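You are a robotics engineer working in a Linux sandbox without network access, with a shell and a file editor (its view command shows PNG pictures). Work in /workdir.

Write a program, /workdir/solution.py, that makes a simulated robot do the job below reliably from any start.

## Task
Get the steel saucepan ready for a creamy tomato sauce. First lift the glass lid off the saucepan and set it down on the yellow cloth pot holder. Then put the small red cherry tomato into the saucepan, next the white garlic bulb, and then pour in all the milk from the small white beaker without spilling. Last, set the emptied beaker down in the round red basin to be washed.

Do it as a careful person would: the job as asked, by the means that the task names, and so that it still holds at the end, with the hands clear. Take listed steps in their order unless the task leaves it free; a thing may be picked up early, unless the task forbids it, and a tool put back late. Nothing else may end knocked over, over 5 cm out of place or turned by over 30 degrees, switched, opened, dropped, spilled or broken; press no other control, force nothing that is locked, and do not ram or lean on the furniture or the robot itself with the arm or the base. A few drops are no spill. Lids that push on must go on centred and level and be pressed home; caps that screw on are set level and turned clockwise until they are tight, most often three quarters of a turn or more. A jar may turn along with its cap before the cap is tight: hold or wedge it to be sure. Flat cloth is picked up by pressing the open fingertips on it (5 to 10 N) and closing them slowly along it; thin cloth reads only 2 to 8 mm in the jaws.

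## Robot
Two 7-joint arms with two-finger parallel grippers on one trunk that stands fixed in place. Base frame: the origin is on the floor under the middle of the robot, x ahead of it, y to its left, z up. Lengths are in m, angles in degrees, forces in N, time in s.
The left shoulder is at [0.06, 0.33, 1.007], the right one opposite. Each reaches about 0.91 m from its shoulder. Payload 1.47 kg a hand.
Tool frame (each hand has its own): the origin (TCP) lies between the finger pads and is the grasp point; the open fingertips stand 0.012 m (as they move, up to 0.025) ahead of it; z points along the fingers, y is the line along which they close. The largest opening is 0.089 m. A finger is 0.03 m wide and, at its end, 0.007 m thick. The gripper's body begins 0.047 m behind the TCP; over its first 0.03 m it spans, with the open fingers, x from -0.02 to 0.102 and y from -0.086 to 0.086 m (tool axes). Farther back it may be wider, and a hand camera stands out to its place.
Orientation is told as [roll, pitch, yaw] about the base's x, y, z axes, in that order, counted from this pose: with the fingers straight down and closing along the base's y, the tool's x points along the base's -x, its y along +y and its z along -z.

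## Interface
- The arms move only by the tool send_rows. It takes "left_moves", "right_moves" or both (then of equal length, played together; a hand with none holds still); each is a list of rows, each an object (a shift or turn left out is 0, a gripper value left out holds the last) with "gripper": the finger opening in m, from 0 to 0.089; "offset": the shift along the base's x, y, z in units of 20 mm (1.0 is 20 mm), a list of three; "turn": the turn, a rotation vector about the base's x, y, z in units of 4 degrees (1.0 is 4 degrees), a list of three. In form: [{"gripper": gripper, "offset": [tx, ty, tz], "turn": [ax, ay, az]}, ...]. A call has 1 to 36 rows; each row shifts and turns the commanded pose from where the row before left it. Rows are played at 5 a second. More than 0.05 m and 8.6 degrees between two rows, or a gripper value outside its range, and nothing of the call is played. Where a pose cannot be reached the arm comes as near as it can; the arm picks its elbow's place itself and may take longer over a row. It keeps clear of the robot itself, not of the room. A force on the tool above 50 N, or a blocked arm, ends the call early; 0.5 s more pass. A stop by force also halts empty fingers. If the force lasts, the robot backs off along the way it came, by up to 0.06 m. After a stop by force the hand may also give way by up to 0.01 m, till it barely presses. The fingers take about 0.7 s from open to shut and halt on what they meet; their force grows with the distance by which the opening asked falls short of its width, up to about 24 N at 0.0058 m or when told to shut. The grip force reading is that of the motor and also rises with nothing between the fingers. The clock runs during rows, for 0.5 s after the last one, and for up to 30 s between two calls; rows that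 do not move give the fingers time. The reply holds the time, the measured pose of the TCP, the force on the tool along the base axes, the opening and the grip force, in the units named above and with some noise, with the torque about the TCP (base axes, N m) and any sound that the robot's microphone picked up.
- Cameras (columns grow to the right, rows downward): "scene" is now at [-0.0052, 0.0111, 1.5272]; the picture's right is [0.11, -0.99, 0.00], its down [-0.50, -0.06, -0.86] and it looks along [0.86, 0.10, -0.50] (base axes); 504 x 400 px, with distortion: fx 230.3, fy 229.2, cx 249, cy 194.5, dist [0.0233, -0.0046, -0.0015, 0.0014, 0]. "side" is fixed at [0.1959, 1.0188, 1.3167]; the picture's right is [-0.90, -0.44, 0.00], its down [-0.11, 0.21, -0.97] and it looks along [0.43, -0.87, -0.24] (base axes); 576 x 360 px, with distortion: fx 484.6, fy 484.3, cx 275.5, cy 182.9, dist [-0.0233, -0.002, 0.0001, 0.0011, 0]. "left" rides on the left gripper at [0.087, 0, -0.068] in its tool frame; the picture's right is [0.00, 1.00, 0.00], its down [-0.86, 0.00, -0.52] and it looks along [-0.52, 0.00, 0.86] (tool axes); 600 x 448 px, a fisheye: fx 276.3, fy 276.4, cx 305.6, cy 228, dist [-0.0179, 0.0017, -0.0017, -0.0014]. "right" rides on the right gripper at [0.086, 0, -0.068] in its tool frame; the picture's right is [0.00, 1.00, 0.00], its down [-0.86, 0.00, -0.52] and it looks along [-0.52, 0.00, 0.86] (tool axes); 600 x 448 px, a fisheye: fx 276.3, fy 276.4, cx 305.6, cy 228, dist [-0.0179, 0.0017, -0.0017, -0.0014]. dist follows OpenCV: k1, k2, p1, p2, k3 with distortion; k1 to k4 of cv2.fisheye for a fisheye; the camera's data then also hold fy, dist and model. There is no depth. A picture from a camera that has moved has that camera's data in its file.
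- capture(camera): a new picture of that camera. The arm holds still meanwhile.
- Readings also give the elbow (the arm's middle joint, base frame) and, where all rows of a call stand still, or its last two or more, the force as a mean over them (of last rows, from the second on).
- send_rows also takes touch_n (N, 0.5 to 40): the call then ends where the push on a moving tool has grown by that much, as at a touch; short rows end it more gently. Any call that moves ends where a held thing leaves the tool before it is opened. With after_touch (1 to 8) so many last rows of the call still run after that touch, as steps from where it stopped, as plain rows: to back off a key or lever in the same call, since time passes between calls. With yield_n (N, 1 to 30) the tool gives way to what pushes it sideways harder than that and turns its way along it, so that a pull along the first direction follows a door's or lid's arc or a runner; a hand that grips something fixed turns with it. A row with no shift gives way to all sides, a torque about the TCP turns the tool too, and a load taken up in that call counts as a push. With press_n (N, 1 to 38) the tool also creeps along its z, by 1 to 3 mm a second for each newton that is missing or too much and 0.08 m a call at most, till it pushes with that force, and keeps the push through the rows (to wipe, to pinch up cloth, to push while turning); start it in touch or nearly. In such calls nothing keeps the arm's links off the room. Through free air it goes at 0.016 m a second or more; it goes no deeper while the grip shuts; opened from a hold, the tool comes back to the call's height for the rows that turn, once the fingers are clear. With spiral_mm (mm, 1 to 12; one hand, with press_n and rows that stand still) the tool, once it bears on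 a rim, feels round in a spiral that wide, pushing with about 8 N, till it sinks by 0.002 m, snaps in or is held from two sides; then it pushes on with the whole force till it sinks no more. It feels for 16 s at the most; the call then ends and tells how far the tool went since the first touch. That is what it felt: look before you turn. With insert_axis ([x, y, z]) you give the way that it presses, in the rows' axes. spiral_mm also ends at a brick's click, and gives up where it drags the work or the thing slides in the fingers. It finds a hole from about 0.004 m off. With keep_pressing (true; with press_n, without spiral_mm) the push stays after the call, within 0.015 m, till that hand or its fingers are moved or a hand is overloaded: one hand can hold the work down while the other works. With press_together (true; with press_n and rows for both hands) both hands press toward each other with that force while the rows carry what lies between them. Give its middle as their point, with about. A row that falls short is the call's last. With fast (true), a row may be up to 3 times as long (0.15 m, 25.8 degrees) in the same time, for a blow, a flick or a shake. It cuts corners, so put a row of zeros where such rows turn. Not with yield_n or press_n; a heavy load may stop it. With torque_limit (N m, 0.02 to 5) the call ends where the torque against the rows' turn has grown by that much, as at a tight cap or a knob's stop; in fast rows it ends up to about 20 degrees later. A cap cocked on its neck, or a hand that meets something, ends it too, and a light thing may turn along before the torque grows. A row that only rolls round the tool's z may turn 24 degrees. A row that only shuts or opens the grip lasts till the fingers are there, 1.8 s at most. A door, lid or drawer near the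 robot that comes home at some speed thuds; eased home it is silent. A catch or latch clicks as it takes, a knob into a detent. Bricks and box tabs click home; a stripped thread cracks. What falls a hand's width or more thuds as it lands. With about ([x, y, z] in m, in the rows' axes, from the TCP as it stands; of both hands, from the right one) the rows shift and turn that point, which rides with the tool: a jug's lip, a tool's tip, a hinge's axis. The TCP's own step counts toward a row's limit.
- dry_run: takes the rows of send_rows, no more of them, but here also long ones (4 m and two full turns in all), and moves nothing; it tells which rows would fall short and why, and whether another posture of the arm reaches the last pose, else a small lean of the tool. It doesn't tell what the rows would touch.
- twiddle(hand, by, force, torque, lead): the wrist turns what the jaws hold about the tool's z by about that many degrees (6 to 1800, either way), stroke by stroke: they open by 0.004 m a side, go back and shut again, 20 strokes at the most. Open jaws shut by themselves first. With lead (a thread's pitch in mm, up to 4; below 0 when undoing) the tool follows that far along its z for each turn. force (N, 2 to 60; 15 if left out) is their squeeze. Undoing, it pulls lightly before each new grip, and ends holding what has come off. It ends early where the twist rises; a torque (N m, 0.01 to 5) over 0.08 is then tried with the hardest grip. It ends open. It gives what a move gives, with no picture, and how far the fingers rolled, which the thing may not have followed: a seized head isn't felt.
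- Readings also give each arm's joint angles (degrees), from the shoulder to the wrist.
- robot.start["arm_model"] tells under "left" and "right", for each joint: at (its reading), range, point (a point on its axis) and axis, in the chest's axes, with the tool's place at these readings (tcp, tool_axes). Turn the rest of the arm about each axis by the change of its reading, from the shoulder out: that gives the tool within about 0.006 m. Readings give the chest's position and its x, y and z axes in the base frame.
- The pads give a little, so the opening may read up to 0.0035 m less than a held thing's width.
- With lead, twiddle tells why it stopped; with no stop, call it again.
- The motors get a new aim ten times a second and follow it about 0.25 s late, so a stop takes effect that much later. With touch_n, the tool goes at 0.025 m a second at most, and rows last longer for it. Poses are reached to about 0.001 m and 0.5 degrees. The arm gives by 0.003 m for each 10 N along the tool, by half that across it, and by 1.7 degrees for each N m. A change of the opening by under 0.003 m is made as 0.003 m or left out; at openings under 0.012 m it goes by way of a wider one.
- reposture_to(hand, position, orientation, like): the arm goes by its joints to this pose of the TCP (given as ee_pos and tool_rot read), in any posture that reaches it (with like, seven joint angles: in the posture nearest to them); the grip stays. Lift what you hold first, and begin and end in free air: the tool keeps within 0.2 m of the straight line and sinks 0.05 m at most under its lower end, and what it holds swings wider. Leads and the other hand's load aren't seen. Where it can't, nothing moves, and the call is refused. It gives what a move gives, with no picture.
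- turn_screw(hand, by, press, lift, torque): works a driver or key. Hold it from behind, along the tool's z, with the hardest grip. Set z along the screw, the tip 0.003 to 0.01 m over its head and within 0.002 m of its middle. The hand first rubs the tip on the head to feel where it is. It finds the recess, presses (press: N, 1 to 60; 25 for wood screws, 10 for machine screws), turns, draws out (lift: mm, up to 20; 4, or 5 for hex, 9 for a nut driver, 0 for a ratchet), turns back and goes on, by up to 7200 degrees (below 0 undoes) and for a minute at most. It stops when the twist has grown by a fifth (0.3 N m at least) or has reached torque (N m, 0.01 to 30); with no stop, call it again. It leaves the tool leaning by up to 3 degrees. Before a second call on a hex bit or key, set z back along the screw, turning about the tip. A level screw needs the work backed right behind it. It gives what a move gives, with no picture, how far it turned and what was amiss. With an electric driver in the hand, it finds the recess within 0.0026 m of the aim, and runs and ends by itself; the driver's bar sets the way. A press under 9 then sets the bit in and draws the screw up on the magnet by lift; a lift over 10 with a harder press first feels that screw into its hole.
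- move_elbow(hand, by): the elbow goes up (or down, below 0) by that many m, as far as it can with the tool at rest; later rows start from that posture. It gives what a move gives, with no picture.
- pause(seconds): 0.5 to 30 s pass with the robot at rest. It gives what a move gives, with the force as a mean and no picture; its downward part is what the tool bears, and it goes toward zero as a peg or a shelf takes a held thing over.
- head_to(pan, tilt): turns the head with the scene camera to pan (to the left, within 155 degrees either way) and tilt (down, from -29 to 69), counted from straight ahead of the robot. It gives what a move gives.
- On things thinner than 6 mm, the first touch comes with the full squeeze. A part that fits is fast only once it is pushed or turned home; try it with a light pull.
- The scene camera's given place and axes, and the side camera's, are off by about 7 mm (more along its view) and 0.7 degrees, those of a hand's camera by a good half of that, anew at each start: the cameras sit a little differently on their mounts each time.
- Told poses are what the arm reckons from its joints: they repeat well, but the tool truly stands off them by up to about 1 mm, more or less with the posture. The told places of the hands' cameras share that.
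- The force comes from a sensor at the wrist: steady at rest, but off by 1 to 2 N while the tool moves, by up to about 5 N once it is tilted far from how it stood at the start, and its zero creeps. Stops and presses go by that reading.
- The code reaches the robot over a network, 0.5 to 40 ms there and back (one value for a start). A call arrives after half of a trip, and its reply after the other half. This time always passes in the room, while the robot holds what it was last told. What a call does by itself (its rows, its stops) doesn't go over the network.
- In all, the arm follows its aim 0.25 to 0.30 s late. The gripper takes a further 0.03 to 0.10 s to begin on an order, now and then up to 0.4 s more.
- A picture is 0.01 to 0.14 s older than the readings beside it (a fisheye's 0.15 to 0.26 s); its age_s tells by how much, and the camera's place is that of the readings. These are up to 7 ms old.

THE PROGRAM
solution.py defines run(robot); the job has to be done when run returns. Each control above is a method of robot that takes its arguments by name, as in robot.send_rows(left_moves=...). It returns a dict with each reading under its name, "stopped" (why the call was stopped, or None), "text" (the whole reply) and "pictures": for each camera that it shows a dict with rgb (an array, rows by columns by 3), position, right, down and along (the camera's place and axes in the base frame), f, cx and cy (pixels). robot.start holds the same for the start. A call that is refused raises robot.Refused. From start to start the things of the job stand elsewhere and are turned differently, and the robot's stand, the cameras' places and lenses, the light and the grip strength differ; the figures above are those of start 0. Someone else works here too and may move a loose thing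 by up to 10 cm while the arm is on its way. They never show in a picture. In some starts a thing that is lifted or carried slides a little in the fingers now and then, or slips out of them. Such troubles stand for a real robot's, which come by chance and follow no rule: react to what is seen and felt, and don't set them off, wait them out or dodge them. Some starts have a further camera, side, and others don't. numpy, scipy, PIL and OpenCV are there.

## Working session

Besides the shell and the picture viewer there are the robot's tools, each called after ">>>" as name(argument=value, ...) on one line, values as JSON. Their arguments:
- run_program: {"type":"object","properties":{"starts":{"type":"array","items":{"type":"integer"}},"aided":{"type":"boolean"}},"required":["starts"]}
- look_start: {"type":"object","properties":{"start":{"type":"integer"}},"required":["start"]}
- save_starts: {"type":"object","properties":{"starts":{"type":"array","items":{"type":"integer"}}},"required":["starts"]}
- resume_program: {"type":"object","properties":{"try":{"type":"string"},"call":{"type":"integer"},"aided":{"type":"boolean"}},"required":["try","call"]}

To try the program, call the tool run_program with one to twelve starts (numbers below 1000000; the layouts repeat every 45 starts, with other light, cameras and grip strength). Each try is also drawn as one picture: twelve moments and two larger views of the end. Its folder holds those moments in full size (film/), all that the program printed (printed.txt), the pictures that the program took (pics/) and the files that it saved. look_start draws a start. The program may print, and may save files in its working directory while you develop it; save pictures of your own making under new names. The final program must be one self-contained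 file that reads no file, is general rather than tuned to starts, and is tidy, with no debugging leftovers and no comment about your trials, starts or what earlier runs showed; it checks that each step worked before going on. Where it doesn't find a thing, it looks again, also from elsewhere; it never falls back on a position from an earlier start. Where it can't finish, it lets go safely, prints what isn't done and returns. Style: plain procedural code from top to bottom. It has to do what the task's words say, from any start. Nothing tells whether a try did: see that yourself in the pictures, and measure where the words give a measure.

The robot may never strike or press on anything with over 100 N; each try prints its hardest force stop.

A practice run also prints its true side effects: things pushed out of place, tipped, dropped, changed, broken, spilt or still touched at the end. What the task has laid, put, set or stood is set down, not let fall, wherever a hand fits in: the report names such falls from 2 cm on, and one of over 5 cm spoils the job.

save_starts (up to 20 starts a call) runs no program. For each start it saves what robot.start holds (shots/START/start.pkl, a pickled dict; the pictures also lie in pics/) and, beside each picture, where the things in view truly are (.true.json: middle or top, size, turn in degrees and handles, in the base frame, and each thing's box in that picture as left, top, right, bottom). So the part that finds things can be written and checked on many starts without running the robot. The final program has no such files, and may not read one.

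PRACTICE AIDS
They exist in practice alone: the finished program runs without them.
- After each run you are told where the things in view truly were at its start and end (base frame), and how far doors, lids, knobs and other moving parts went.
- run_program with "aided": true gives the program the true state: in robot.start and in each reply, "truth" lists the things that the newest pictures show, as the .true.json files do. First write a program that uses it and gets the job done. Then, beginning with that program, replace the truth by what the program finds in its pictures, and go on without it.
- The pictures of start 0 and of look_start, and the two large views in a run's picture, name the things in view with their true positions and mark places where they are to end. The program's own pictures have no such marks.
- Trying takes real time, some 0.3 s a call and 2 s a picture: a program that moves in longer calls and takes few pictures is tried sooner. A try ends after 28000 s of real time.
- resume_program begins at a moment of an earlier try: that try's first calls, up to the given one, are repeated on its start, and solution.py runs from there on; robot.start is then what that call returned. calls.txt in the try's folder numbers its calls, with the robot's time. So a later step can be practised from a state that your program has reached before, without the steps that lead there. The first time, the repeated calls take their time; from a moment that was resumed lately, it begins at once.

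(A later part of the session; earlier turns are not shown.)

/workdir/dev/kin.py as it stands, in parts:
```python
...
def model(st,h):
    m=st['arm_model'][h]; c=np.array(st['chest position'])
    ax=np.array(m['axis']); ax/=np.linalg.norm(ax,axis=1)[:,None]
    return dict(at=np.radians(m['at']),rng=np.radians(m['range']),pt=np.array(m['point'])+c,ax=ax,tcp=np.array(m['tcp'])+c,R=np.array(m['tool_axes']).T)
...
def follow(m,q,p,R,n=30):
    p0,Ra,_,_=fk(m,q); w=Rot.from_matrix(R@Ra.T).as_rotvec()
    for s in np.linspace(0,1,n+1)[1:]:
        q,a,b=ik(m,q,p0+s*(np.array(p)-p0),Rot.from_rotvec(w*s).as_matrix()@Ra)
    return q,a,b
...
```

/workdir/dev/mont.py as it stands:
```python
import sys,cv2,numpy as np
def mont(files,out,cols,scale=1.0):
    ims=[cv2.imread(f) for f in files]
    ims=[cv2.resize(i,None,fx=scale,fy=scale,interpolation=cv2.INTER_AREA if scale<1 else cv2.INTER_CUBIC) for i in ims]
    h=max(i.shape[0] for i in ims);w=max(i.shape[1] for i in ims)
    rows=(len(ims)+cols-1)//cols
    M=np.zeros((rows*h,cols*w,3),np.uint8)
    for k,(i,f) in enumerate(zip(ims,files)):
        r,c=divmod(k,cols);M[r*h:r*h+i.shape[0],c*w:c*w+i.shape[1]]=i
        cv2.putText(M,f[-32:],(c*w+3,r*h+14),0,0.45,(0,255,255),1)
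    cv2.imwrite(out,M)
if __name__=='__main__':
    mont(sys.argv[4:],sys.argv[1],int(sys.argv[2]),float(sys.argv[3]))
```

View /tmp/m.png

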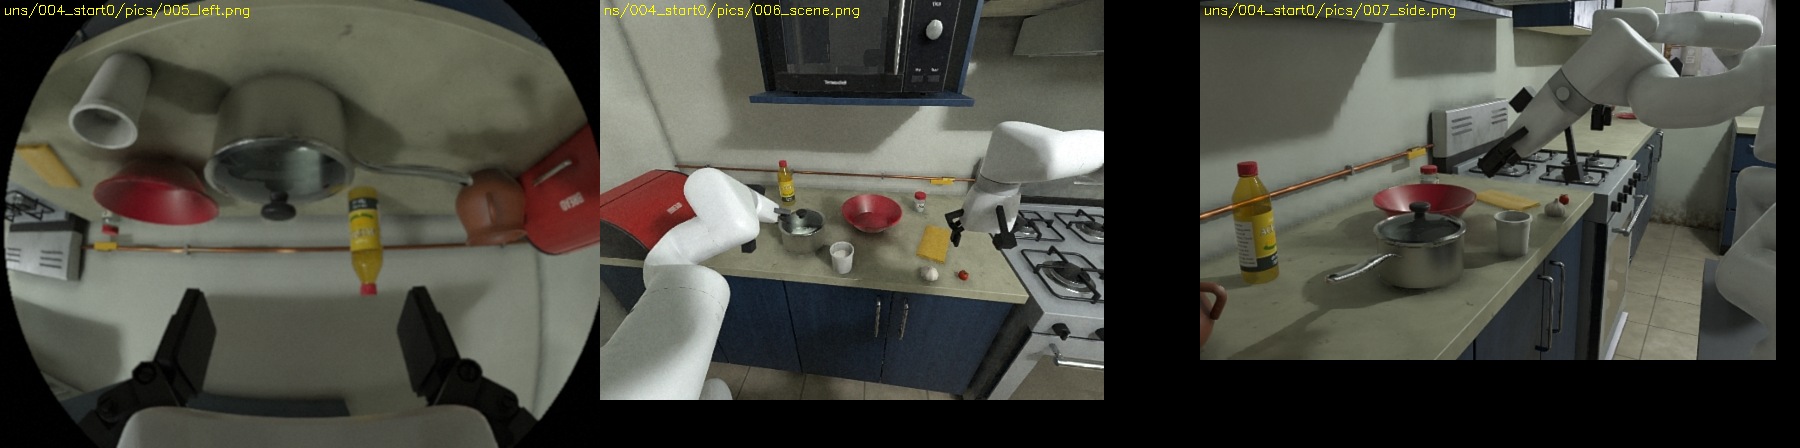

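```bash
cd /workdir; cat > solution.py <<'E'
import numpy as np, time
from scipy.spatial.transform import Rotation as Rot
R0=np.diag([-1.,1,-1])
S={}
def pose(h):
    r=S['r']
    return np.array(r[h+'_ee_pos']), Rot.from_euler('xyz',r[h+'_tool_rot'],degrees=True).as_matrix()@R0
def ori(az,pitch,roll=0):
    return Rot.from_euler('z',az,degrees=True).as_matrix()@Rot.from_euler('y',-(90-pitch),degrees=True).as_matrix()@R0@Rot.from_euler('z',roll,degrees=True).as_matrix()
def go(robot,h,p,R,g=None):
    p0,Ra=pose(h)
    d=np.array(p)-p0; w=np.degrees(Rot.from_matrix(R@Ra.T).as_rotvec())
    n=int(max(4,np.ceil(np.linalg.norm(d)/0.03),np.ceil(np.linalg.norm(w)/7)))
    r=robot.send_rows(**{h+'_moves':[dict(offset=list(d/n/0.02),turn=list(w/n/4),**({} if g is None else {'gripper':g})) for _ in range(n)]})
    S['r']=r
    print(h,r['clock'],r['stopped'],r[h+'_ee_pos'],r[h+'_tool_rot'],r[h+'_joint angles'],r[h+'_width'],r[h+'_force'])
def run(robot):
    S['r']=robot.start
    go(robot,'right',[0.35,-0.3,1.2],ori(0,90))
    go(robot,'left',[0.40,0.60,1.10],ori(116,90))
    robot.capture(camera='side')
    go(robot,'left',[0.40,0.60,1.10],ori(116,90),0.056)
    robot.capture(camera='side'); robot.capture(camera='left')
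    go(robot,'left',[0.40,0.60,1.10],ori(116,90),0.03)
    robot.capture(camera='side'); robot.capture(camera='left')
    go(robot,'left',[0.40,0.60,1.10],ori(206,90),0.089)
    robot.capture(camera='side'); robot.capture(camera='left')
    go(robot,'left',[0.40,0.60,1.10],ori(206,90),0.03)
    robot.capture(camera='side')
    go(robot,'left',[0.45,0.35,1.15],ori(0,90,180),0.089)
    robot.capture(camera='left')
    go(robot,'left',[0.62,0.27,1.12],ori(0,55,180))
    robot.capture(camera='left');robot.capture(camera='side')
    go(robot,'left',[0.52,0.10,1.10],ori(-20,55,180))
    robot.capture(camera='left')
    go(robot,'left',[0.47,0.13,1.0],ori(-20,25,180))
    robot.capture(camera='left');robot.capture(camera='side')
    go(robot,'left',[0.47,0.3,1.15],ori(0,55,180))
    go(robot,'right',[0.4,-0.3,1.2],ori(90,90))
    go(robot,'right',[0.45,-0.3,1.15],ori(180,90))
    go(robot,'right',[0.54,-0.25,1.05],ori(10,65,180))
    robot.capture(camera='right')
    go(robot,'right',[0.72,-0.1,1.12],ori(20,50,180))
    robot.capture(camera='right');robot.capture(camera='side');robot.capture(camera='scene')
E
```

```text
(no output)
```

>>> run_program(starts=[0])

```text
start 0: the program ran to its end; ended at 21 s after 33 calls; force stops 0; side effects: none; picture: runs/005_start0/film.png
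truly, at the start (base frame, m): saucepan lid middle [0.68, 0.27, 1.015], turned 0.0 degrees; yellow pot holder middle [0.719, -0.255, 0.905], its own corners [[0.797, -0.332, 0.903], [0.797, -0.331, 0.909], [0.612, -0.259, 0.909], [0.611, -0.263, 0.903]], 58% lying open; cherry tomato middle [0.555, -0.307, 0.914], turned 55.0 degrees; saucepan middle [0.68, 0.353, 0.949], turned 90.0 degrees; garlic bulb middle [0.549, -0.197, 0.926], turned -58.0 degrees; milk jug middle [0.554, 0.098, 0.943], turned -171.0 degrees; enamel basin middle [0.834, 0.006, 0.936], turned 91.0 degrees; microwave start button middle [0.72, -0.141, 1.489], slid to -0.0 (shut 0.0, open 0.002); microwave stop button middle [0.72, -0.097, 1.489], slid to -0.0 (shut 0.0, open 0.002)
truly, at the end (base frame, m): saucepan lid middle [0.68, 0.27, 1.015], turned 0.0 degrees; yellow pot holder middle [0.719, -0.255, 0.905], its own corners [[0.797, -0.332, 0.903], [0.797, -0.331, 0.909], [0.612, -0.259, 0.909], [0.611, -0.263, 0.903]], 58% lying open; cherry tomato middle [0.555, -0.307, 0.914], turned 55.0 degrees; saucepan middle [0.68, 0.353, 0.949], turned 90.0 degrees; garlic bulb middle [0.549, -0.197, 0.926], turned -58.0 degrees; milk jug middle [0.554, 0.098, 0.943], turned -171.0 degrees; enamel basin middle [0.834, 0.006, 0.936], turned 91.0 degrees; bread bin lid middle [0.7, 0.845, 1.016], turned to -0.0 degrees (shut 0.0, open 78.0)
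truly, parts that move: microwave start button slides from 0 (shut) to 2 (open) mm: -0 at the start, -0 to -0 on the way, -0 at the end; microwave stop button slides from 0 (shut) to 2 (open) mm: -0 at the start, -0 to -0 on the way, -0 at the end; bread bin lid turns from 0 (shut) to 78 (open) degrees: -0 at the start, -0 to -0 on the way, -0 at the end
right 1.6 None [0.3494, -0.3002, 1.1993] [0.1, 0.0, 0.0] [62.9, -38.8, -30.5, 104.2, -19.6, 109.3, -148.6] 0.0887 [0.0, 0.2, 0.1]
left 5.2 None [0.3763, 0.5907, 1.1303] [0.1, 0.0, 96.2] [-175.4, -84.6, 32.0, 93.7, 74.2, 146.7, 175.5] 0.0887 [0.3, -0.2, 0.0]
left 6.5 None [0.3754, 0.5896, 1.1295] [0.0, 0.0, 96.2] [-175.2, -84.7, 32.1, 94.0, 73.9, 146.6, 175.4] 0.056 [0.0, 0.0, -0.1]
left 7.9 None [0.3745, 0.5895, 1.1296] [0.0, 0.0, 96.2] [-175.2, -84.7, 32.1, 94.2, 73.7, 146.6, 175.1] 0.03 [0.0, 0.1, -0.1]
left 9.3 None [0.3738, 0.5893, 1.129] [0.0, 0.0, 96.6] [-175.0, -84.8, 32.1, 94.4, 73.5, 146.5, 175.3] 0.0887 [0.0, -0.2, -0.1]
left 10.6 None [0.3724, 0.5891, 1.1291] [0.0, 0.0, 97.1] [-175.0, -84.8, 32.1, 94.6, 73.3, 146.5, 175.6] 0.0305 [-0.2, -0.2, 0.1]
left 11.9 None [0.3723, 0.5873, 1.1286] [0.0, 0.0, 97.1] [-174.7, -84.8, 32.0, 94.9, 73.0, 146.5, 175.5] 0.0887 [0.3, -0.1, 0.1]
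left 12.8 None [0.3724, 0.586, 1.1283] [0.0, 0.0, 97.1] [-175.2, -85.4, 31.3, 95.1, 73.4, 147.2, 175.2] 0.0887 [-0.1, -0.1, 0.2]
left 13.6 None [0.3732, 0.5818, 1.1275] [0.0, 0.0, 97.6] [-174.7, -85.8, 31.1, 95.6, 73.2, 147.4, 175.6] 0.0887 [0.1, -0.1, 0.0]
left 14.4 None [0.3723, 0.5771, 1.1264] [-0.5, 0.5, 98.1] [-175.3, -86.6, 30.0, 96.4, 73.6, 149.0, 175.5] 0.0887 [0.0, -0.1, -0.1]
left 15.2 None [0.3715, 0.5748, 1.1263] [-0.5, 0.5, 98.1] [-175.0, -86.7, 29.9, 96.7, 73.3, 149.1, 175.3] 0.0887 [0.0, 0.0, 0.0]
right 18.2 None [0.3934, -0.2997, 1.2] [-0.1, -0.1, 77.1] [146.2, -77.6, -21.1, 88.3, -62.0, 156.4, -175.4] 0.0887 [-0.3, 0.1, 0.0]
right 18.9 None [0.3936, -0.2997, 1.1997] [-0.1, 0.0, 76.9] [146.1, -77.6, -21.2, 88.4, -62.0, 156.4, -175.4] 0.0887 [-0.1, 0.1, -0.2]
right 19.7 None [0.3936, -0.2997, 1.1997] [-0.1, 0.0, 76.9] [146.1, -77.6, -21.2, 88.4, -62.0, 156.4, -175.4] 0.0887 [0.0, -0.3, 0.0]
right 20.5 None [0.3936, -0.2998, 1.1997] [-0.1, 0.0, 76.9] [146.1, -77.6, -21.2, 88.4, -62.0, 156.4, -175.4] 0.0887 [0.0, -0.2, 0.1]
```

```bash
cd /workdir; cat dev/kin.py | sed '/^if __name__/,$d' > dev/probe_lib.py; cat >> dev/probe_lib.py <<'E'
S={}
def pose(h):
    r=S['r']
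    return np.array(r[h+'_ee_pos']), Rot.from_euler('xyz',r[h+'_tool_rot'],degrees=True).as_matrix()@R0
def say(h,r):
    S['r']=r
    print(h,r['clock'],r['stopped'],r[h+'_ee_pos'],r[h+'_tool_rot'],r[h+'_joint angles'],r[h+'_width'],r[h+'_grip_force'],r[h+'_force'],r[h+'_moment'],[l for l in r['text'].split('\n') if 'sound' in l or 'micro' in l])
def go(robot,h,p,R,g=None,step=0.03,**kw):
    p0,Ra=pose(h)
    d=np.array(p)-p0; w=np.degrees(Rot.from_matrix(R@Ra.T).as_rotvec())
    n=int(max(4,np.ceil(np.linalg.norm(d)/step),np.ceil(np.linalg.norm(w)/7)))
    r=robot.send_rows(**{h+'_moves':[dict(offset=list(d/n/0.02),turn=list(w/n/4),**({} if g is None else {'gripper':g})) for _ in range(n)]},**kw)
    say(h,r); return r
def posture(m,p,R):
    az=np.arctan2(p[1]-m['pt'][0][1],p[0]-m['pt'][0][0])
    q=np.array([az*m['ax'][0][2],0.2,0,1.7,0,0.9,0])
    return follow(m,q,p,R)
def repo(robot,h,p,R):
    m=model(robot.start,h); q,a,b=posture(m,np.array(p),R)
    print('plan',np.round(np.degrees(q)),a,b)
    r=robot.reposture_to(hand=h,position=list(p),orientation=list(Rot.from_matrix(R@R0.T).as_euler('xyz',degrees=True)),like=list(np.degrees(q)))
    say(h,r); return r
E
cat dev/probe_lib.py > solution.py; cat >> solution.py <<'E'
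def run(robot):
    S['r']=robot.start
    repo(robot,'right',[0.35,-0.3,1.2],ori(0,90,180))
    repo(robot,'left',[0.40,0.60,1.10],ori(116,90,180))
    robot.capture(camera='side')
    go(robot,'left',[0.40,0.60,1.10],ori(116,90,180),0.056)
    robot.capture(camera='side'); robot.capture(camera='left')
    go(robot,'left',[0.40,0.60,1.10],ori(116,90,180),0.03)
    robot.capture(camera='side'); robot.capture(camera='left')
    go(robot,'left',[0.40,0.60,1.10],ori(26,90,180),0.089)
    robot.capture(camera='side'); robot.capture(camera='left')
    go(robot,'left',[0.40,0.60,1.10],ori(26,90,180),0.03)
    robot.capture(camera='side')
    go(robot,'left',[0.45,0.35,1.15],ori(0,90,180),0.089)
    robot.capture(camera='left')
    go(robot,'left',[0.62,0.27,1.12],ori(0,55,180))
    robot.capture(camera='left');robot.capture(camera='side')
    go(robot,'left',[0.52,0.10,1.10],ori(-20,55,180))
    robot.capture(camera='left')
    go(robot,'left',[0.47,0.13,1.0],ori(-20,25,180))
    robot.capture(camera='left');robot.capture(camera='side')
    go(robot,'left',[0.47,0.4,1.15],ori(0,55,180))
    go(robot,'right',[0.54,-0.25,1.05],ori(10,65,180))
    robot.capture(camera='right')
    go(robot,'right',[0.72,-0.1,1.12],ori(20,50,180))
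    robot.capture(camera='right');robot.capture(camera='side');robot.capture(camera='scene')
E
```

```text
(no output)
```

>>> run_program(starts=[0], aided=true)

```text
start 0: the program ran to its end; ended at 30 s after 31 calls; force stops 0; side effects: none; picture: runs/006_start0/film.png
truly, at the start (base frame, m): saucepan lid middle [0.68, 0.27, 1.015], turned 0.0 degrees; yellow pot holder middle [0.719, -0.255, 0.905], its own corners [[0.797, -0.332, 0.903], [0.797, -0.331, 0.909], [0.612, -0.259, 0.909], [0.611, -0.263, 0.903]], 58% lying open; cherry tomato middle [0.555, -0.307, 0.914], turned 55.0 degrees; saucepan middle [0.68, 0.353, 0.949], turned 90.0 degrees; garlic bulb middle [0.549, -0.197, 0.926], turned -58.0 degrees; milk jug middle [0.554, 0.098, 0.943], turned -171.0 degrees; enamel basin middle [0.834, 0.006, 0.936], turned 91.0 degrees; microwave start button middle [0.72, -0.141, 1.489], slid to -0.0 (shut 0.0, open 0.002); microwave stop button middle [0.72, -0.097, 1.489], slid to -0.0 (shut 0.0, open 0.002)
truly, at the end (base frame, m): saucepan lid middle [0.68, 0.27, 1.015], turned 0.0 degrees; yellow pot holder middle [0.719, -0.255, 0.905], its own corners [[0.797, -0.332, 0.903], [0.797, -0.331, 0.909], [0.612, -0.259, 0.909], [0.611, -0.263, 0.903]], 58% lying open; cherry tomato middle [0.555, -0.307, 0.914], turned 55.0 degrees; saucepan middle [0.68, 0.353, 0.949], turned 90.0 degrees; garlic bulb middle [0.549, -0.197, 0.926], turned -58.0 degrees; milk jug middle [0.554, 0.098, 0.943], turned -171.0 degrees; enamel basin middle [0.834, 0.006, 0.936], turned 91.0 degrees; storage jar middle [0.96, -0.22, 0.945], turned -70.0 degrees; microwave stop button middle [0.72, -0.097, 1.489], slid to -0.0 (shut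 0.0, open 0.002); microwave start button middle [0.72, -0.141, 1.489], slid to -0.0 (shut 0.0, open 0.002)
truly, parts that move: microwave start button slides from 0 (shut) to 2 (open) mm: -0 at the start, -0 to -0 on the way, -0 at the end; microwave stop button slides from 0 (shut) to 2 (open) mm: -0 at the start, -0 to -0 on the way, -0 at the end; bread bin lid turns from 0 (shut) to 78 (open) degrees: -0 at the start, -0 to -0 on the way, -0 at the end; cooker front left knob turns from 0 (shut) to 160 (open) degrees: 0 at the start, 0 to 0 on the way, 0 at the end
plan [  6. -29.   0. 105.   0. 104.   6.] 4.733004892175908e-08 1.0993833670740923e-08
right 3.8 None [0.3495, -0.2999, 1.1999] [-0.1, 0.2, -179.9] [5.7, -29.6, 0.1, 105.4, 0.1, 104.0, 5.8] 0.0887 0.0 [0.0, 0.3, 0.1] [-0.04, 0.02, 0.0] []
plan [-37.  -8.  -2. 104.  -0.  84.  78.] 1.4281982217029494e-08 2.4630876440612627e-08
left 5.7 None [0.3999, 0.5996, 1.0999] [0.0, 0.0, -64.0] [-40.9, -8.4, 2.3, 104.3, 0.3, 84.1, 77.3] 0.0887 0.2 [-0.1, -0.1, 0.1] [0.01, -0.02, 0.0] []
left 7.5 None [0.3995, 0.6006, 1.0997] [0.0, 0.0, -64.0] [-41.0, -8.3, 2.2, 104.2, 0.3, 84.2, 77.2] 0.056 0.0 [0.0, -0.1, -0.2] [0.02, 0.0, -0.01] []
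left 9.3 None [0.4005, 0.5997, 1.0998] [0.0, 0.0, -64.0] [-40.9, -8.3, 2.3, 104.1, 0.3, 84.2, 77.4] 0.03 0.0 [0.0, -0.1, 0.1] [0.02, 0.01, 0.0] []
left 12.6 None [0.4008, 0.5994, 1.1] [0.0, 0.0, -154.1] [-34.1, -8.3, -3.9, 104.0, -0.5, 84.2, -12.0] 0.0887 0.0 [0.2, -0.1, 0.1] [0.01, 0.03, 0.0] []
left 14.4 None [0.3999, 0.6001, 1.1002] [0.0, 0.0, -154.1] [-34.2, -8.3, -3.9, 104.1, -0.6, 84.2, -12.1] 0.0305 0.1 [0.1, 0.0, 0.0] [0.0, 0.01, 0.0] []
left 16.8 None [0.4499, 0.3496, 1.15] [0.1, 0.0, -179.6] [-15.1, -15.1, 9.9, 102.2, 2.7, 92.7, -5.0] 0.0887 0.1 [0.2, 0.0, 0.1] [0.0, 0.02, -0.01] []
left 18.8 None [0.6197, 0.2694, 1.1198] [0.0, 34.9, 180.0] [-11.8, -8.7, 18.0, 115.1, -2.0, 38.5, 7.9] 0.0887 0.1 [-2.5, 0.3, -0.2] [-0.04, -0.33, -0.04] []
left 20.8 None [0.5204, 0.1006, 1.0998] [-0.3, 35.2, 160.1] [1.0, -19.2, 24.2, 127.2, 6.4, 35.4, 2.6] 0.0887 0.0 [-2.3, 0.9, -0.6] [-0.12, -0.32, -0.03] []
left 22.4 None [0.4699, 0.1299, 1.0004] [-0.7, 64.7, 159.0] [13.7, -15.9, 20.4, 167.0, 16.0, -36.4, -2.7] 0.0887 0.0 [-2.7, 1.4, -0.4] [-0.1, -0.22, -0.05] []
left 25.3 None [0.4699, 0.4009, 1.1491] [0.6, 35.2, -179.6] [-1.6, -37.8, -8.6, 134.1, 1.1, 48.6, -10.3] 0.0887 0.0 [-2.1, 0.6, 0.0] [-0.08, -0.27, -0.07] []
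right 27.6 None [0.5398, -0.2496, 1.0499] [-0.1, 24.6, -170.2] [8.3, -16.2, 1.0, 128.9, 0.8, 42.7, -0.9] 0.0887 0.1 [0.1, -0.6, 0.3] [0.09, 0.02, 0.05] []
right 30.0 None [0.7193, -0.1001, 1.1199] [0.0, 40.1, -160.0] [13.6, 15.9, 6.4, 89.3, -2.2, 34.8, 0.5] 0.0887 0.0 [0.0, -0.3, -0.1] [0.05, -0.01, 0.03] []
```

```bash
cd /workdir; ls runs/006_start0/pics/*.png | tr '\n' ' '; cat > dev/cam.py <<'E'
import numpy as np, json, cv2
def load(f):
    f=f.replace('.png','')
    c=json.load(open(f+'.json'))
    c={k:(np.array(v) if isinstance(v,list) else v) for k,v in c.items()}
    c['rgb']=cv2.imread(f+'.png')[...,::-1].copy()
    return c
def project(c,P):
    d=np.asarray(P,float)-c['position']
    x,y,z=d@c['right'],d@c['down'],d@c['along']
    k=c['dist']
    if c['model']=='fisheye':
        r=np.hypot(x,y)+1e-12; t=np.arctan2(r,z); t2=t*t
        s=t*(1+t2*(k[0]+t2*(k[1]+t2*(k[2]+t2*k[3]))))/r
        u,v=x*s,y*s
    else:
        x,y=x/z,y/z; r2=x*x+y*y; s=1+r2*(k[0]+r2*(k[1]+r2*k[4]))
        u=x*s+2*k[2]*x*y+k[3]*(r2+2*x*x); v=y*s+k[2]*(r2+2*y*y)+2*k[3]*x*y
    return np.stack([c['f']*u+c['cx'],c['fy']*v+c['cy']],-1)
def plane(c,o,a,b,ra,rb,res=0.0005,grid=0.01):
    A=np.arange(ra[0],ra[1],res);B=np.arange(rb[0],rb[1],res)
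    P=np.array(o)+A[None,:,None]*np.array(a)+B[:,None,None]*np.array(b)
    uv=project(c,P).astype(np.float32)
    im=cv2.remap(c['rgb'][...,::-1],uv[...,0],uv[...,1],cv2.INTER_CUBIC).copy()
    if grid:
        for g in np.arange(np.ceil(ra[0]/grid)*grid,ra[1],grid):
            for h in np.arange(np.ceil(rb[0]/grid)*grid,rb[1],grid):
                i,j=int(round((g-ra[0])/res)),int(round((h-rb[0])/res))
                cv2.circle(im,(i,j),1 if (abs(g)>1e-6 and abs(h)>1e-6) else 2,(0,255,0) if (round(g/grid)%5==0 and round(h/grid)%5==0) else (0,0,255),-1)
    return im
E
python3 - <<'E'
import sys; sys.path.insert(0,'dev')
from cam import *
from kin import ori
ims=[]
for n,az,ax in [(3,116,1),(5,116,1),(8,116,1),(11,26,0),(14,26,0)]:
    c=load(f'runs/006_start0/pics/{n:03d}_side'); R=ori(az,90,180)
    ims.append(plane(c,[0.4,0.6,1.1],R[:,ax],R[:,2],(-0.12,0.12),(-0.3,0.04),0.0005))
ims=[cv2.convertScaleAbs(i,alpha=1.6,beta=15) for i in ims]
cv2.imwrite('/tmp/a.png',np.hstack([ims[0],ims[1],ims[2],ims[3]]))
E
```

```text
runs/006_start0/pics/000_left.png runs/006_start0/pics/000_right.png runs/006_start0/pics/000_scene.png runs/006_start0/pics/000_side.png runs/006_start0/pics/004_side.png runs/006_start0/pics/006_side.png runs/006_start0/pics/007_left.png runs/006_start0/pics/009_side.png runs/006_start0/pics/010_left.png runs/006_start0/pics/013_side.png runs/006_start0/pics/014_left.png runs/006_start0/pics/016_side.png runs/006_start0/pics/018_left.png runs/006_start0/pics/021_left.png runs/006_start0/pics/022_side.png runs/006_start0/pics/024_left.png runs/006_start0/pics/026_left.png runs/006_start0/pics/027_side.png runs/006_start0/pics/031_right.png runs/006_start0/pics/033_right.png runs/006_start0/pics/034_side.png runs/006_start0/pics/035_scene.png Traceback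 (most recent call last):
  File "<stdin>", line 6, in <module>
  File "/workdir/dev/cam.py", line 4, in load
    c=json.load(open(f+'.json'))
                ~~~~^^^^^^^^^^^
FileNotFoundError: [Errno 2] No such file or directory: 'runs/006_start0/pics/003_side.json'
```

View /tmp/a.png

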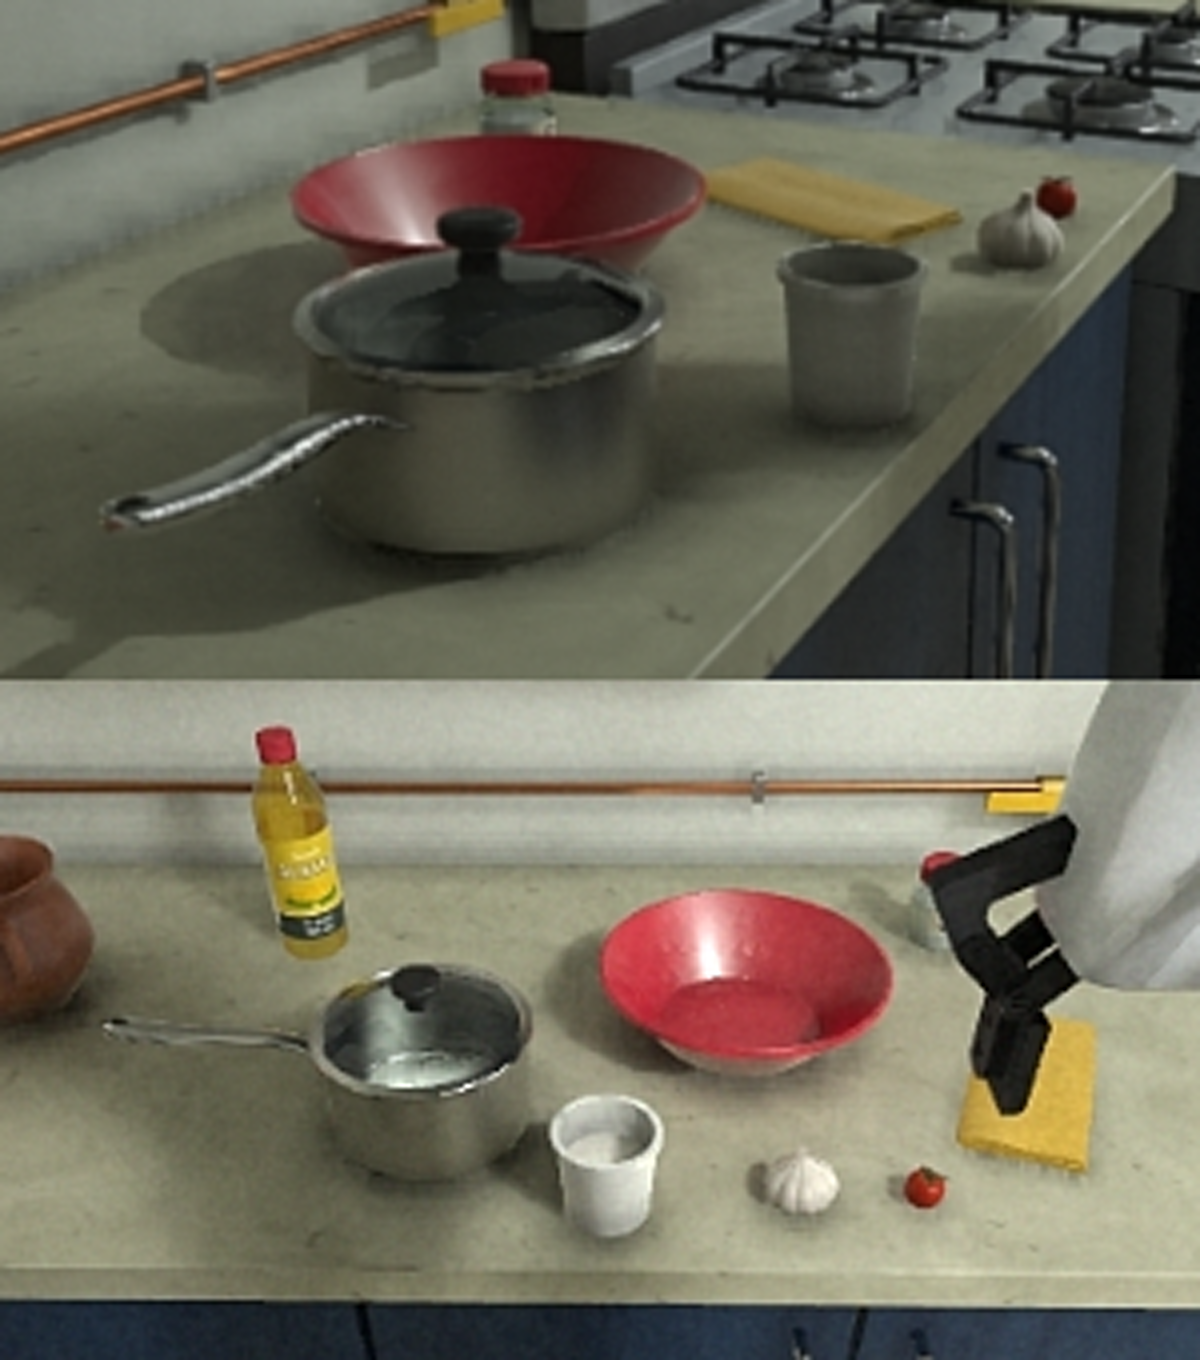

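```bash
cd /workdir; python3 - <<'E'
import sys; sys.path.insert(0,'dev')
from cam import *
from kin import ori
ims=[]
for n,az,ax in [(4,116,1),(6,116,1),(9,116,1),(13,26,0)]:
    c=load(f'runs/006_start0/pics/{n:03d}_side'); R=ori(az,90,180)
    ims.append(plane(c,[0.4,0.6,1.1],R[:,ax],R[:,2],(-0.11,0.11),(-0.3,0.04),0.0005))
ims=[cv2.convertScaleAbs(i,alpha=1.6,beta=15) for i in ims]
cv2.imwrite('/tmp/a.png',np.hstack(ims))
E
python3 dev/mont.py /tmp/m.png 3 1 runs/006_start0/pics/0{18_left,21_left,24_left,26_left,31_right,33_right}.png
```

```text
(no output)
```

View /tmp/a.png

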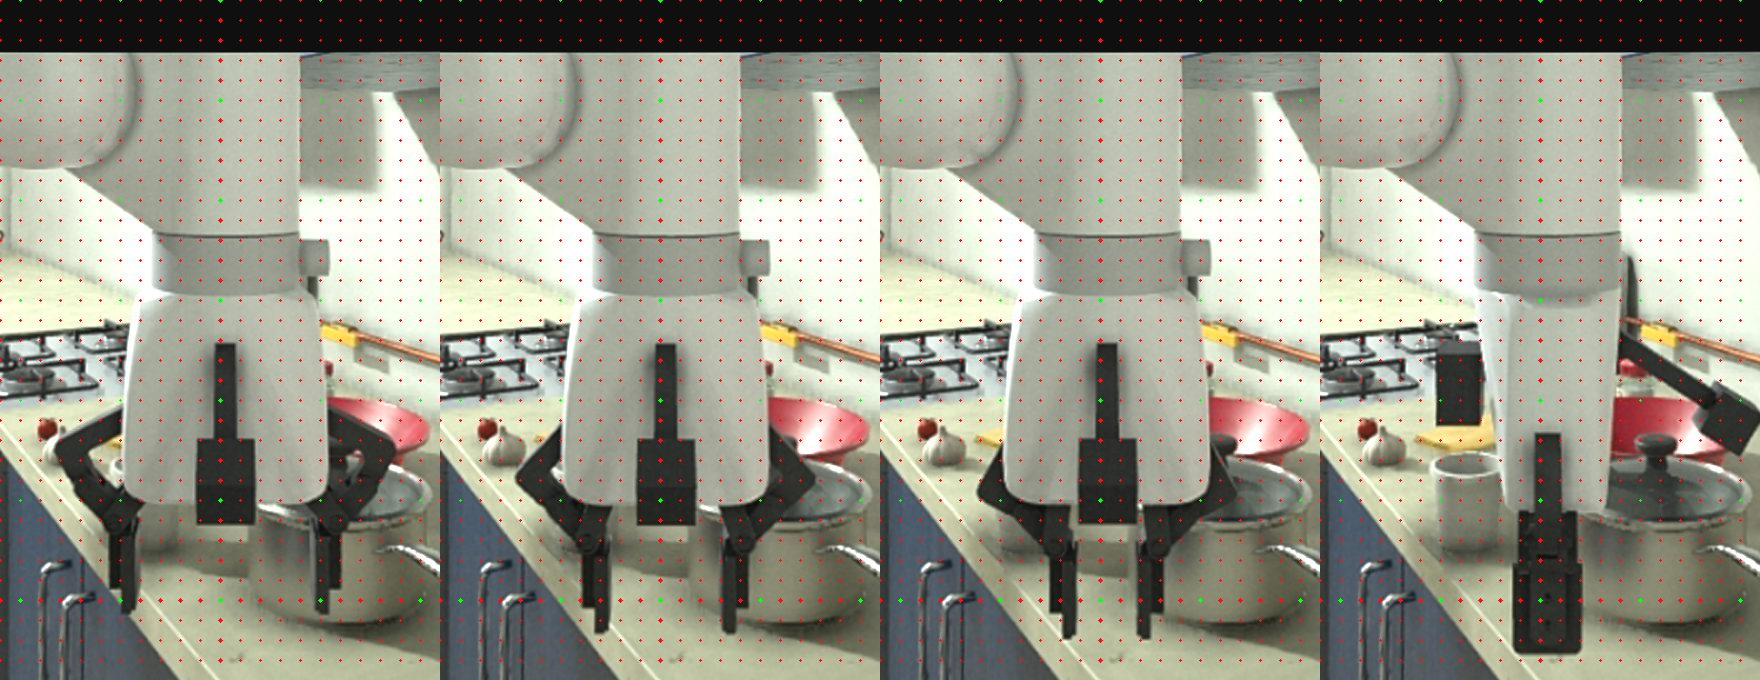

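View /tmp/m.png

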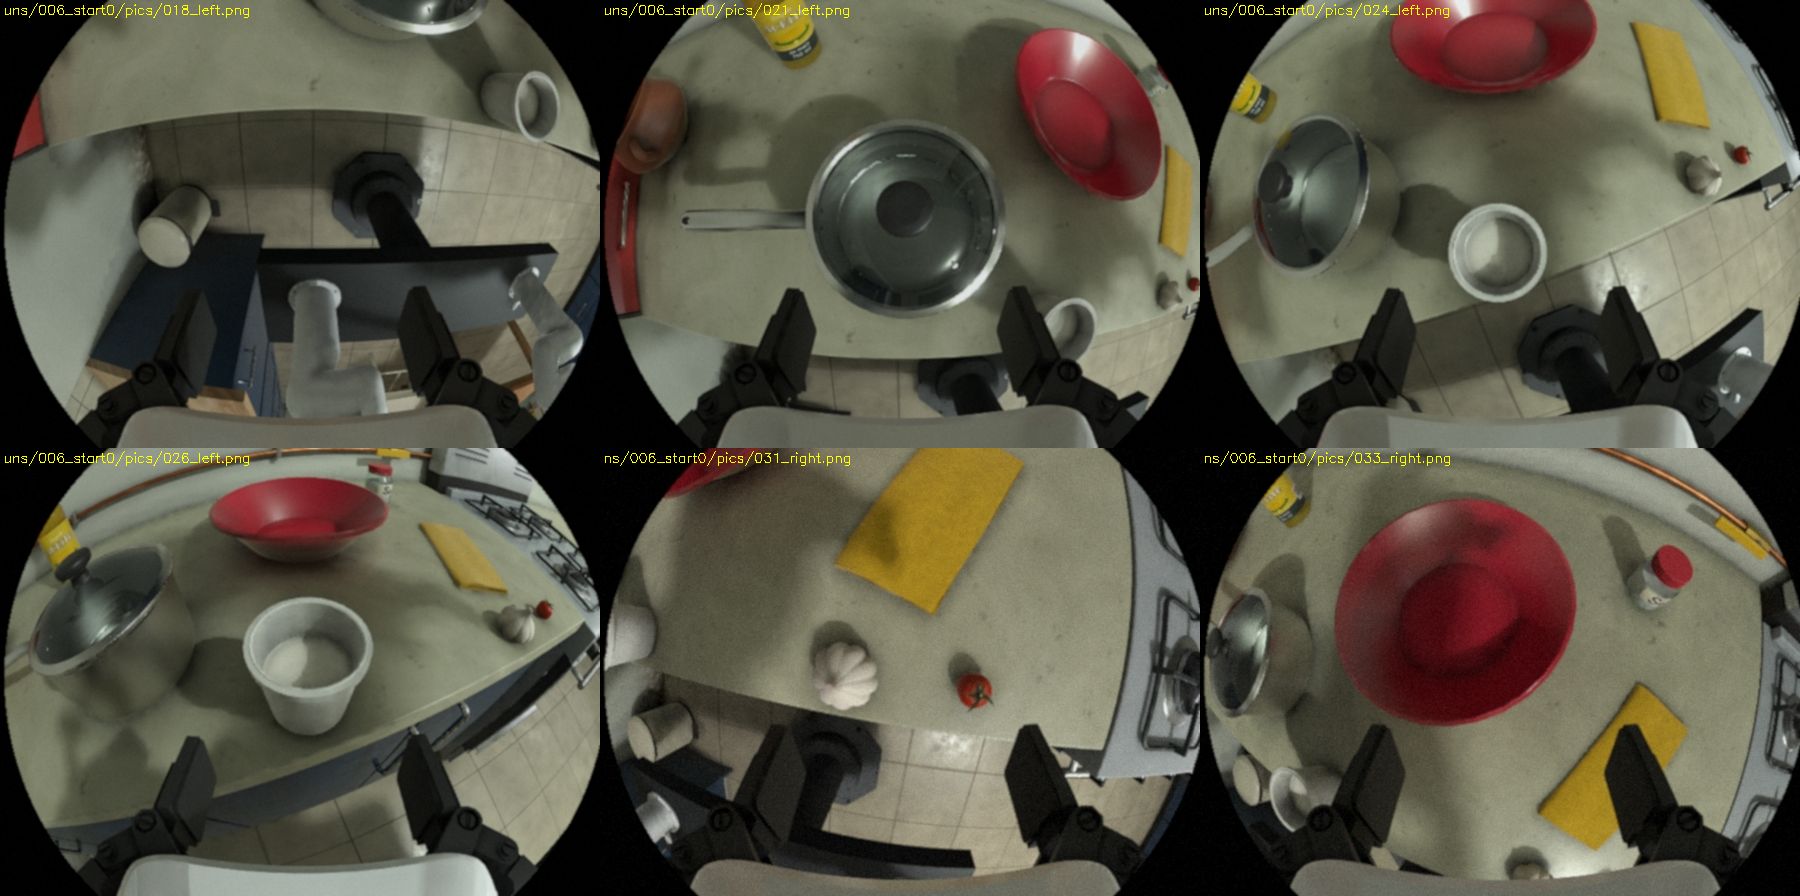

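```bash
cd /workdir; python3 - <<'E'
import sys; sys.path.insert(0,'dev')
from cam import *
def prof(f,xy,ra,rb,res):
    c=load(f); d=np.r_[np.array(xy)-c['position'][:2],0]; d/=np.linalg.norm(d)
    return cv2.convertScaleAbs(plane(c,[xy[0],xy[1],0.9],[d[1],-d[0],0],[0,0,-1],ra,rb,res),alpha=1.5,beta=10)
a=prof('runs/006_start0/pics/004_side',(0.68,0.27),(-0.1,0.1),(-0.16,0.03),0.0004)
b=prof('runs/006_start0/pics/026_left',(0.68,0.27),(-0.1,0.1),(-0.16,0.03),0.0004)
c=prof('runs/006_start0/pics/004_side',(0.554,0.098),(-0.06,0.06),(-0.16,0.03),0.0004)
d=prof('runs/006_start0/pics/026_left',(0.554,0.098),(-0.06,0.06),(-0.16,0.03),0.0004)
def top(f,p,r,res):
    return cv2.convertScaleAbs(plane(load(f),p,[0,-1,0],[-1,0,0],(-r,r),(-r,r),res),alpha=1.5,beta=10)[:400,:400]
e=[top('runs/006_start0/pics/021_left',(0.68,0.27,1.04),0.04,0.0002),top('runs/006_start0/pics/021_left',(0.68,0.27,1.0),0.1,0.0005),top('runs/006_start0/pics/024_left',(0.554,0.098,0.985),0.05,0.00025),top('runs/006_start0/pics/033_right',(0.834,0.006,0.905),0.1,0.0005)]
u=np.hstack([a,b,c,d]);v=np.hstack(e)
w=min(u.shape[1],v.shape[1])
cv2.imwrite('/tmp/a.png',np.vstack([u[:,:w],v[:,:w]]))
E
```

```text
(no output)
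```

View /tmp/a.png

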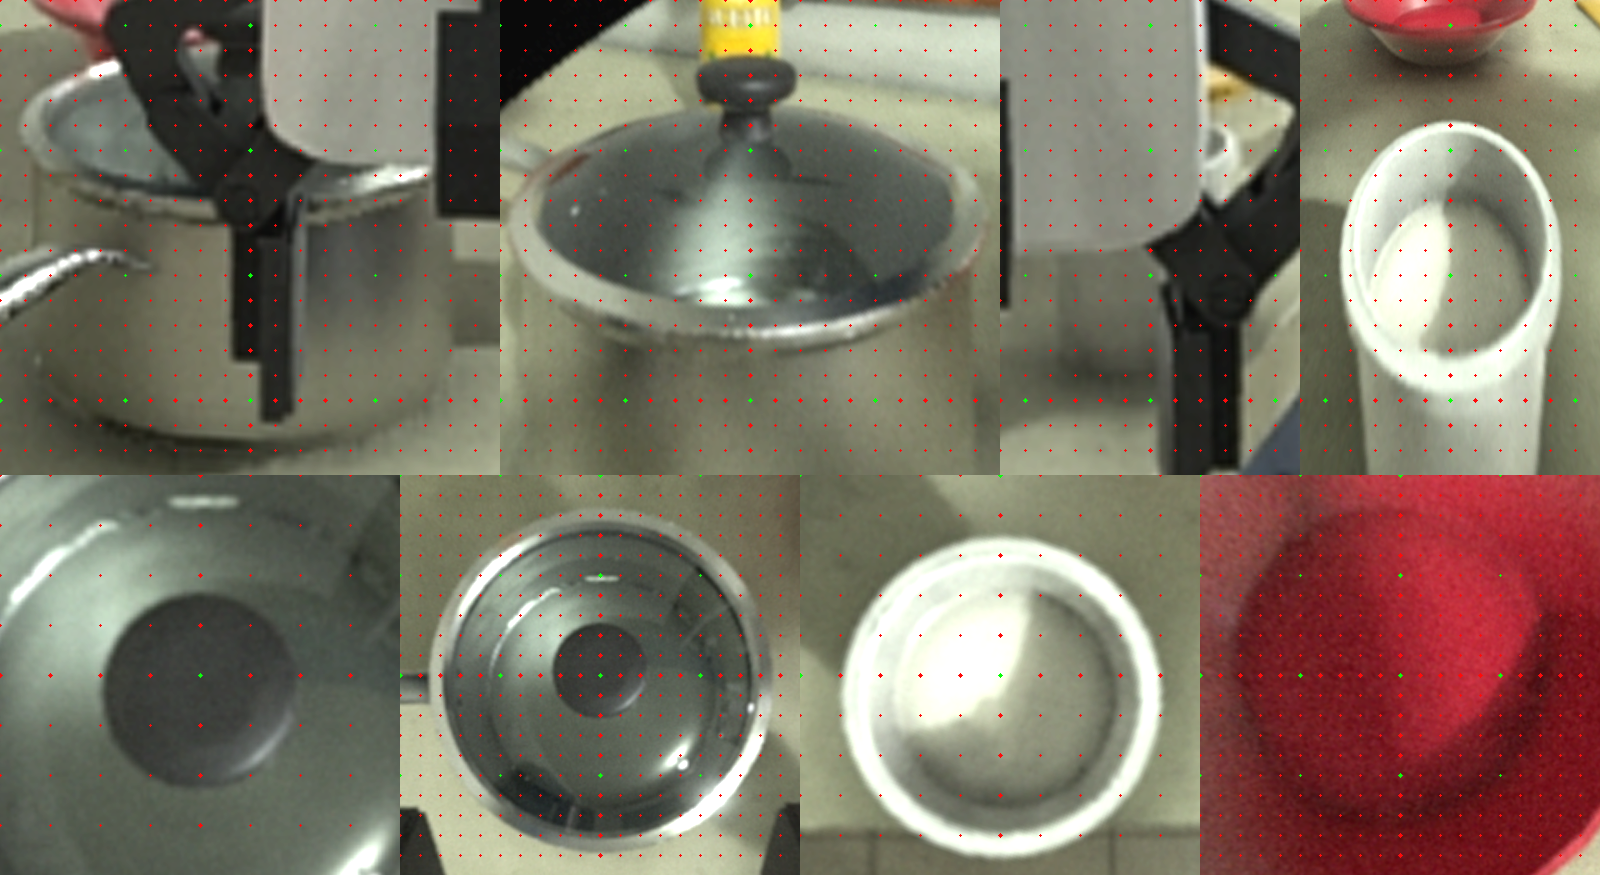

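```bash
cd /workdir; python3 - <<'E'
import sys; sys.path.insert(0,'dev')
from cam import *
c=load('runs/006_start0/pics/000_scene')
a=plane(c,[0,0,0.9],[0,-1,0],[-1,0,0],(-1.2,0.9),(-1.25,-0.3),0.002,0.1)
c2=load('runs/006_start0/pics/000_side')
b=plane(c,[0.70,0,0],[0,-1,0],[0,0,-1],(-1.2,0.9),(-1.7,-1.2),0.002,0.1)
d=plane(c2,[0.70,0,0],[0,-1,0],[0,0,-1],(-1.2,0.9),(-1.7,-1.2),0.002,0.1)
cv2.imwrite('/tmp/a.png',cv2.convertScaleAbs(np.vstack([a,b,d]),alpha=1.4,beta=10))
E
grep -h -o '"name": "[a-z ]*", "centre": [^]]*]\(, "size": [^]]*]\)\?' shots/{0,1,3,8,12,15,18}/pics/*.true.json | sort | uniq -c | grep -v "tomato\|garlic\|jug\|basin"
```

```text
     28 "name": "microwave start button", "centre": [0.72, -0.141, 1.489]
     24 "name": "microwave stop button", "centre": [0.72, -0.097, 1.489]
     28 "name": "saucepan lid", "centre": [0.68, 0.27, 1.015], "size": [0.18, 0.18, 0.058]
     28 "name": "saucepan", "centre": [0.68, 0.353, 0.949], "size": [0.344, 0.178, 0.097]
     28 "name": "yellow pot holder", "centre": [0.719, -0.255, 0.905]
```

View /tmp/a.png

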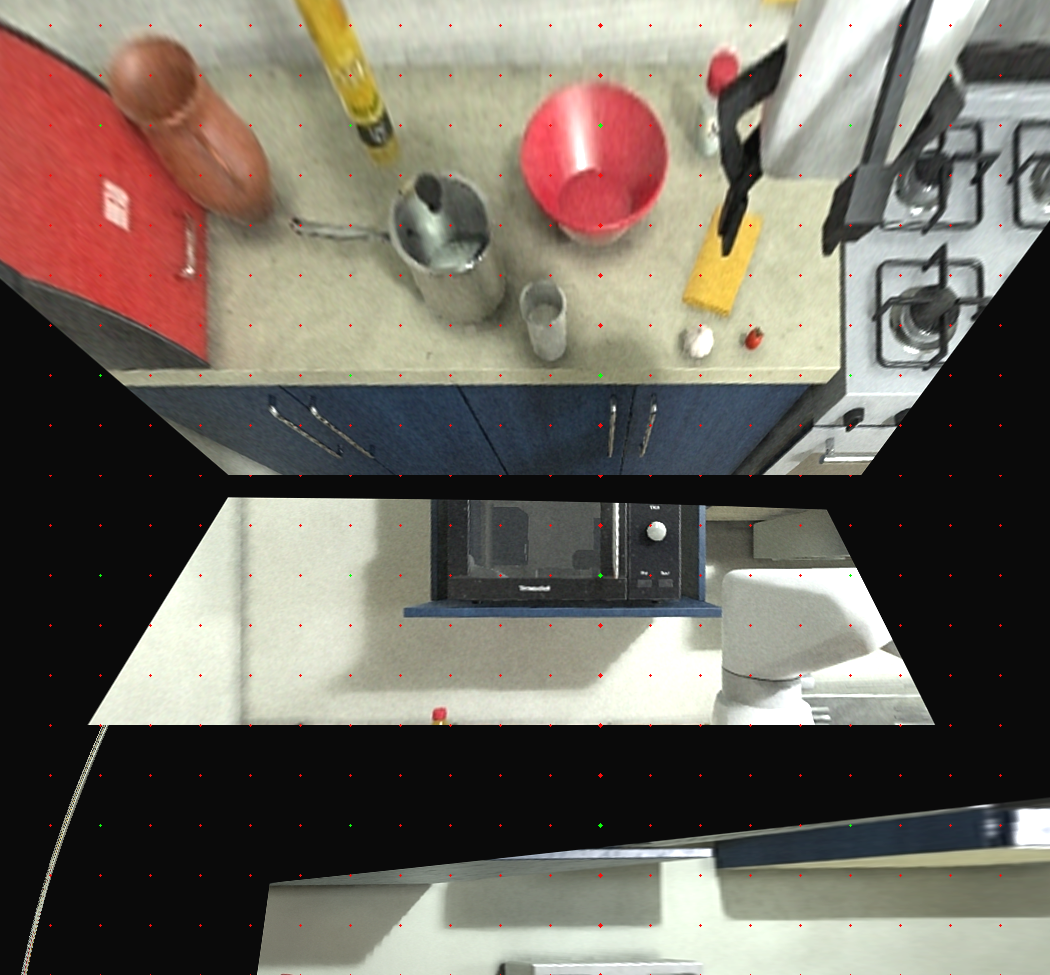

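```bash
cd /workdir; python3 - <<'E'
import sys; sys.path.insert(0,'dev')
from cam import *
from scipy.optimize import least_squares
a=load('runs/004_start0/pics/006_scene');b=load('runs/004_start0/pics/007_side')
r=least_squares(lambda p:np.r_[project(a,p)-[373,106],project(b,p)-[310,17.5]],[0.7,-0.2,1.4]);print(r.x,r.fun)
ims=[]
for s in [0,3,8,14,21,33,36,41]:
    c=load(f'shots/{s}/pics/000_scene')
    T={t['name']:t for t in json.load(open(f'shots/{s}/pics/000_scene.true.json'))['things']}
    u=project(c,T['milk jug']['centre']).astype(int)
    im=c['rgb'][u[1]-60:u[1]+40,u[0]-90:u[0]+130].astype(np.float32)
    L=np.log(cv2.GaussianBlur(im,(0,0),1.0)+6)
    bg=L[...,2]-L[...,1]; rg=L[...,0]-L[...,1]
    m=np.median(bg);n=np.median(rg); print(s,m,n,np.median(im.reshape(-1,3),0))
    g=lambda x:np.repeat(np.clip(128+x,0,255)[...,None],3,2)
    ims.append(np.hstack([im[...,::-1],g((bg-m)*500),g((rg-n)*500)]))
M=np.hstack([np.vstack(ims[:4]),np.vstack(ims[4:])]).astype(np.uint8)
cv2.imwrite('/tmp/a.png',cv2.resize(M,None,fx=1.4,fy=1.4))
E
```

```text
[ 0.71080025 -0.24660371  1.42693858] [-0.731087   -4.64478199  1.18735308  4.49345796]
0 -0.17741561 0.0021517277 [113. 102.  80.]
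3 -0.15903974 0.0028672218 [112.  97.  77.]
8 -0.17316341 0.01847601 [108.  98.  78.]
14 -0.123850346 -0.07329488 [124. 128. 107.]
21 -0.16130257 -0.00015163422 [120. 105.  82.]
33 -0.20273948 0.03208375 [129. 111.  82.]
36 -0.14776611 0.0018911362 [120. 110.  92.]
41 -0.18187308 -0.016266584 [107. 103.  83.]
```

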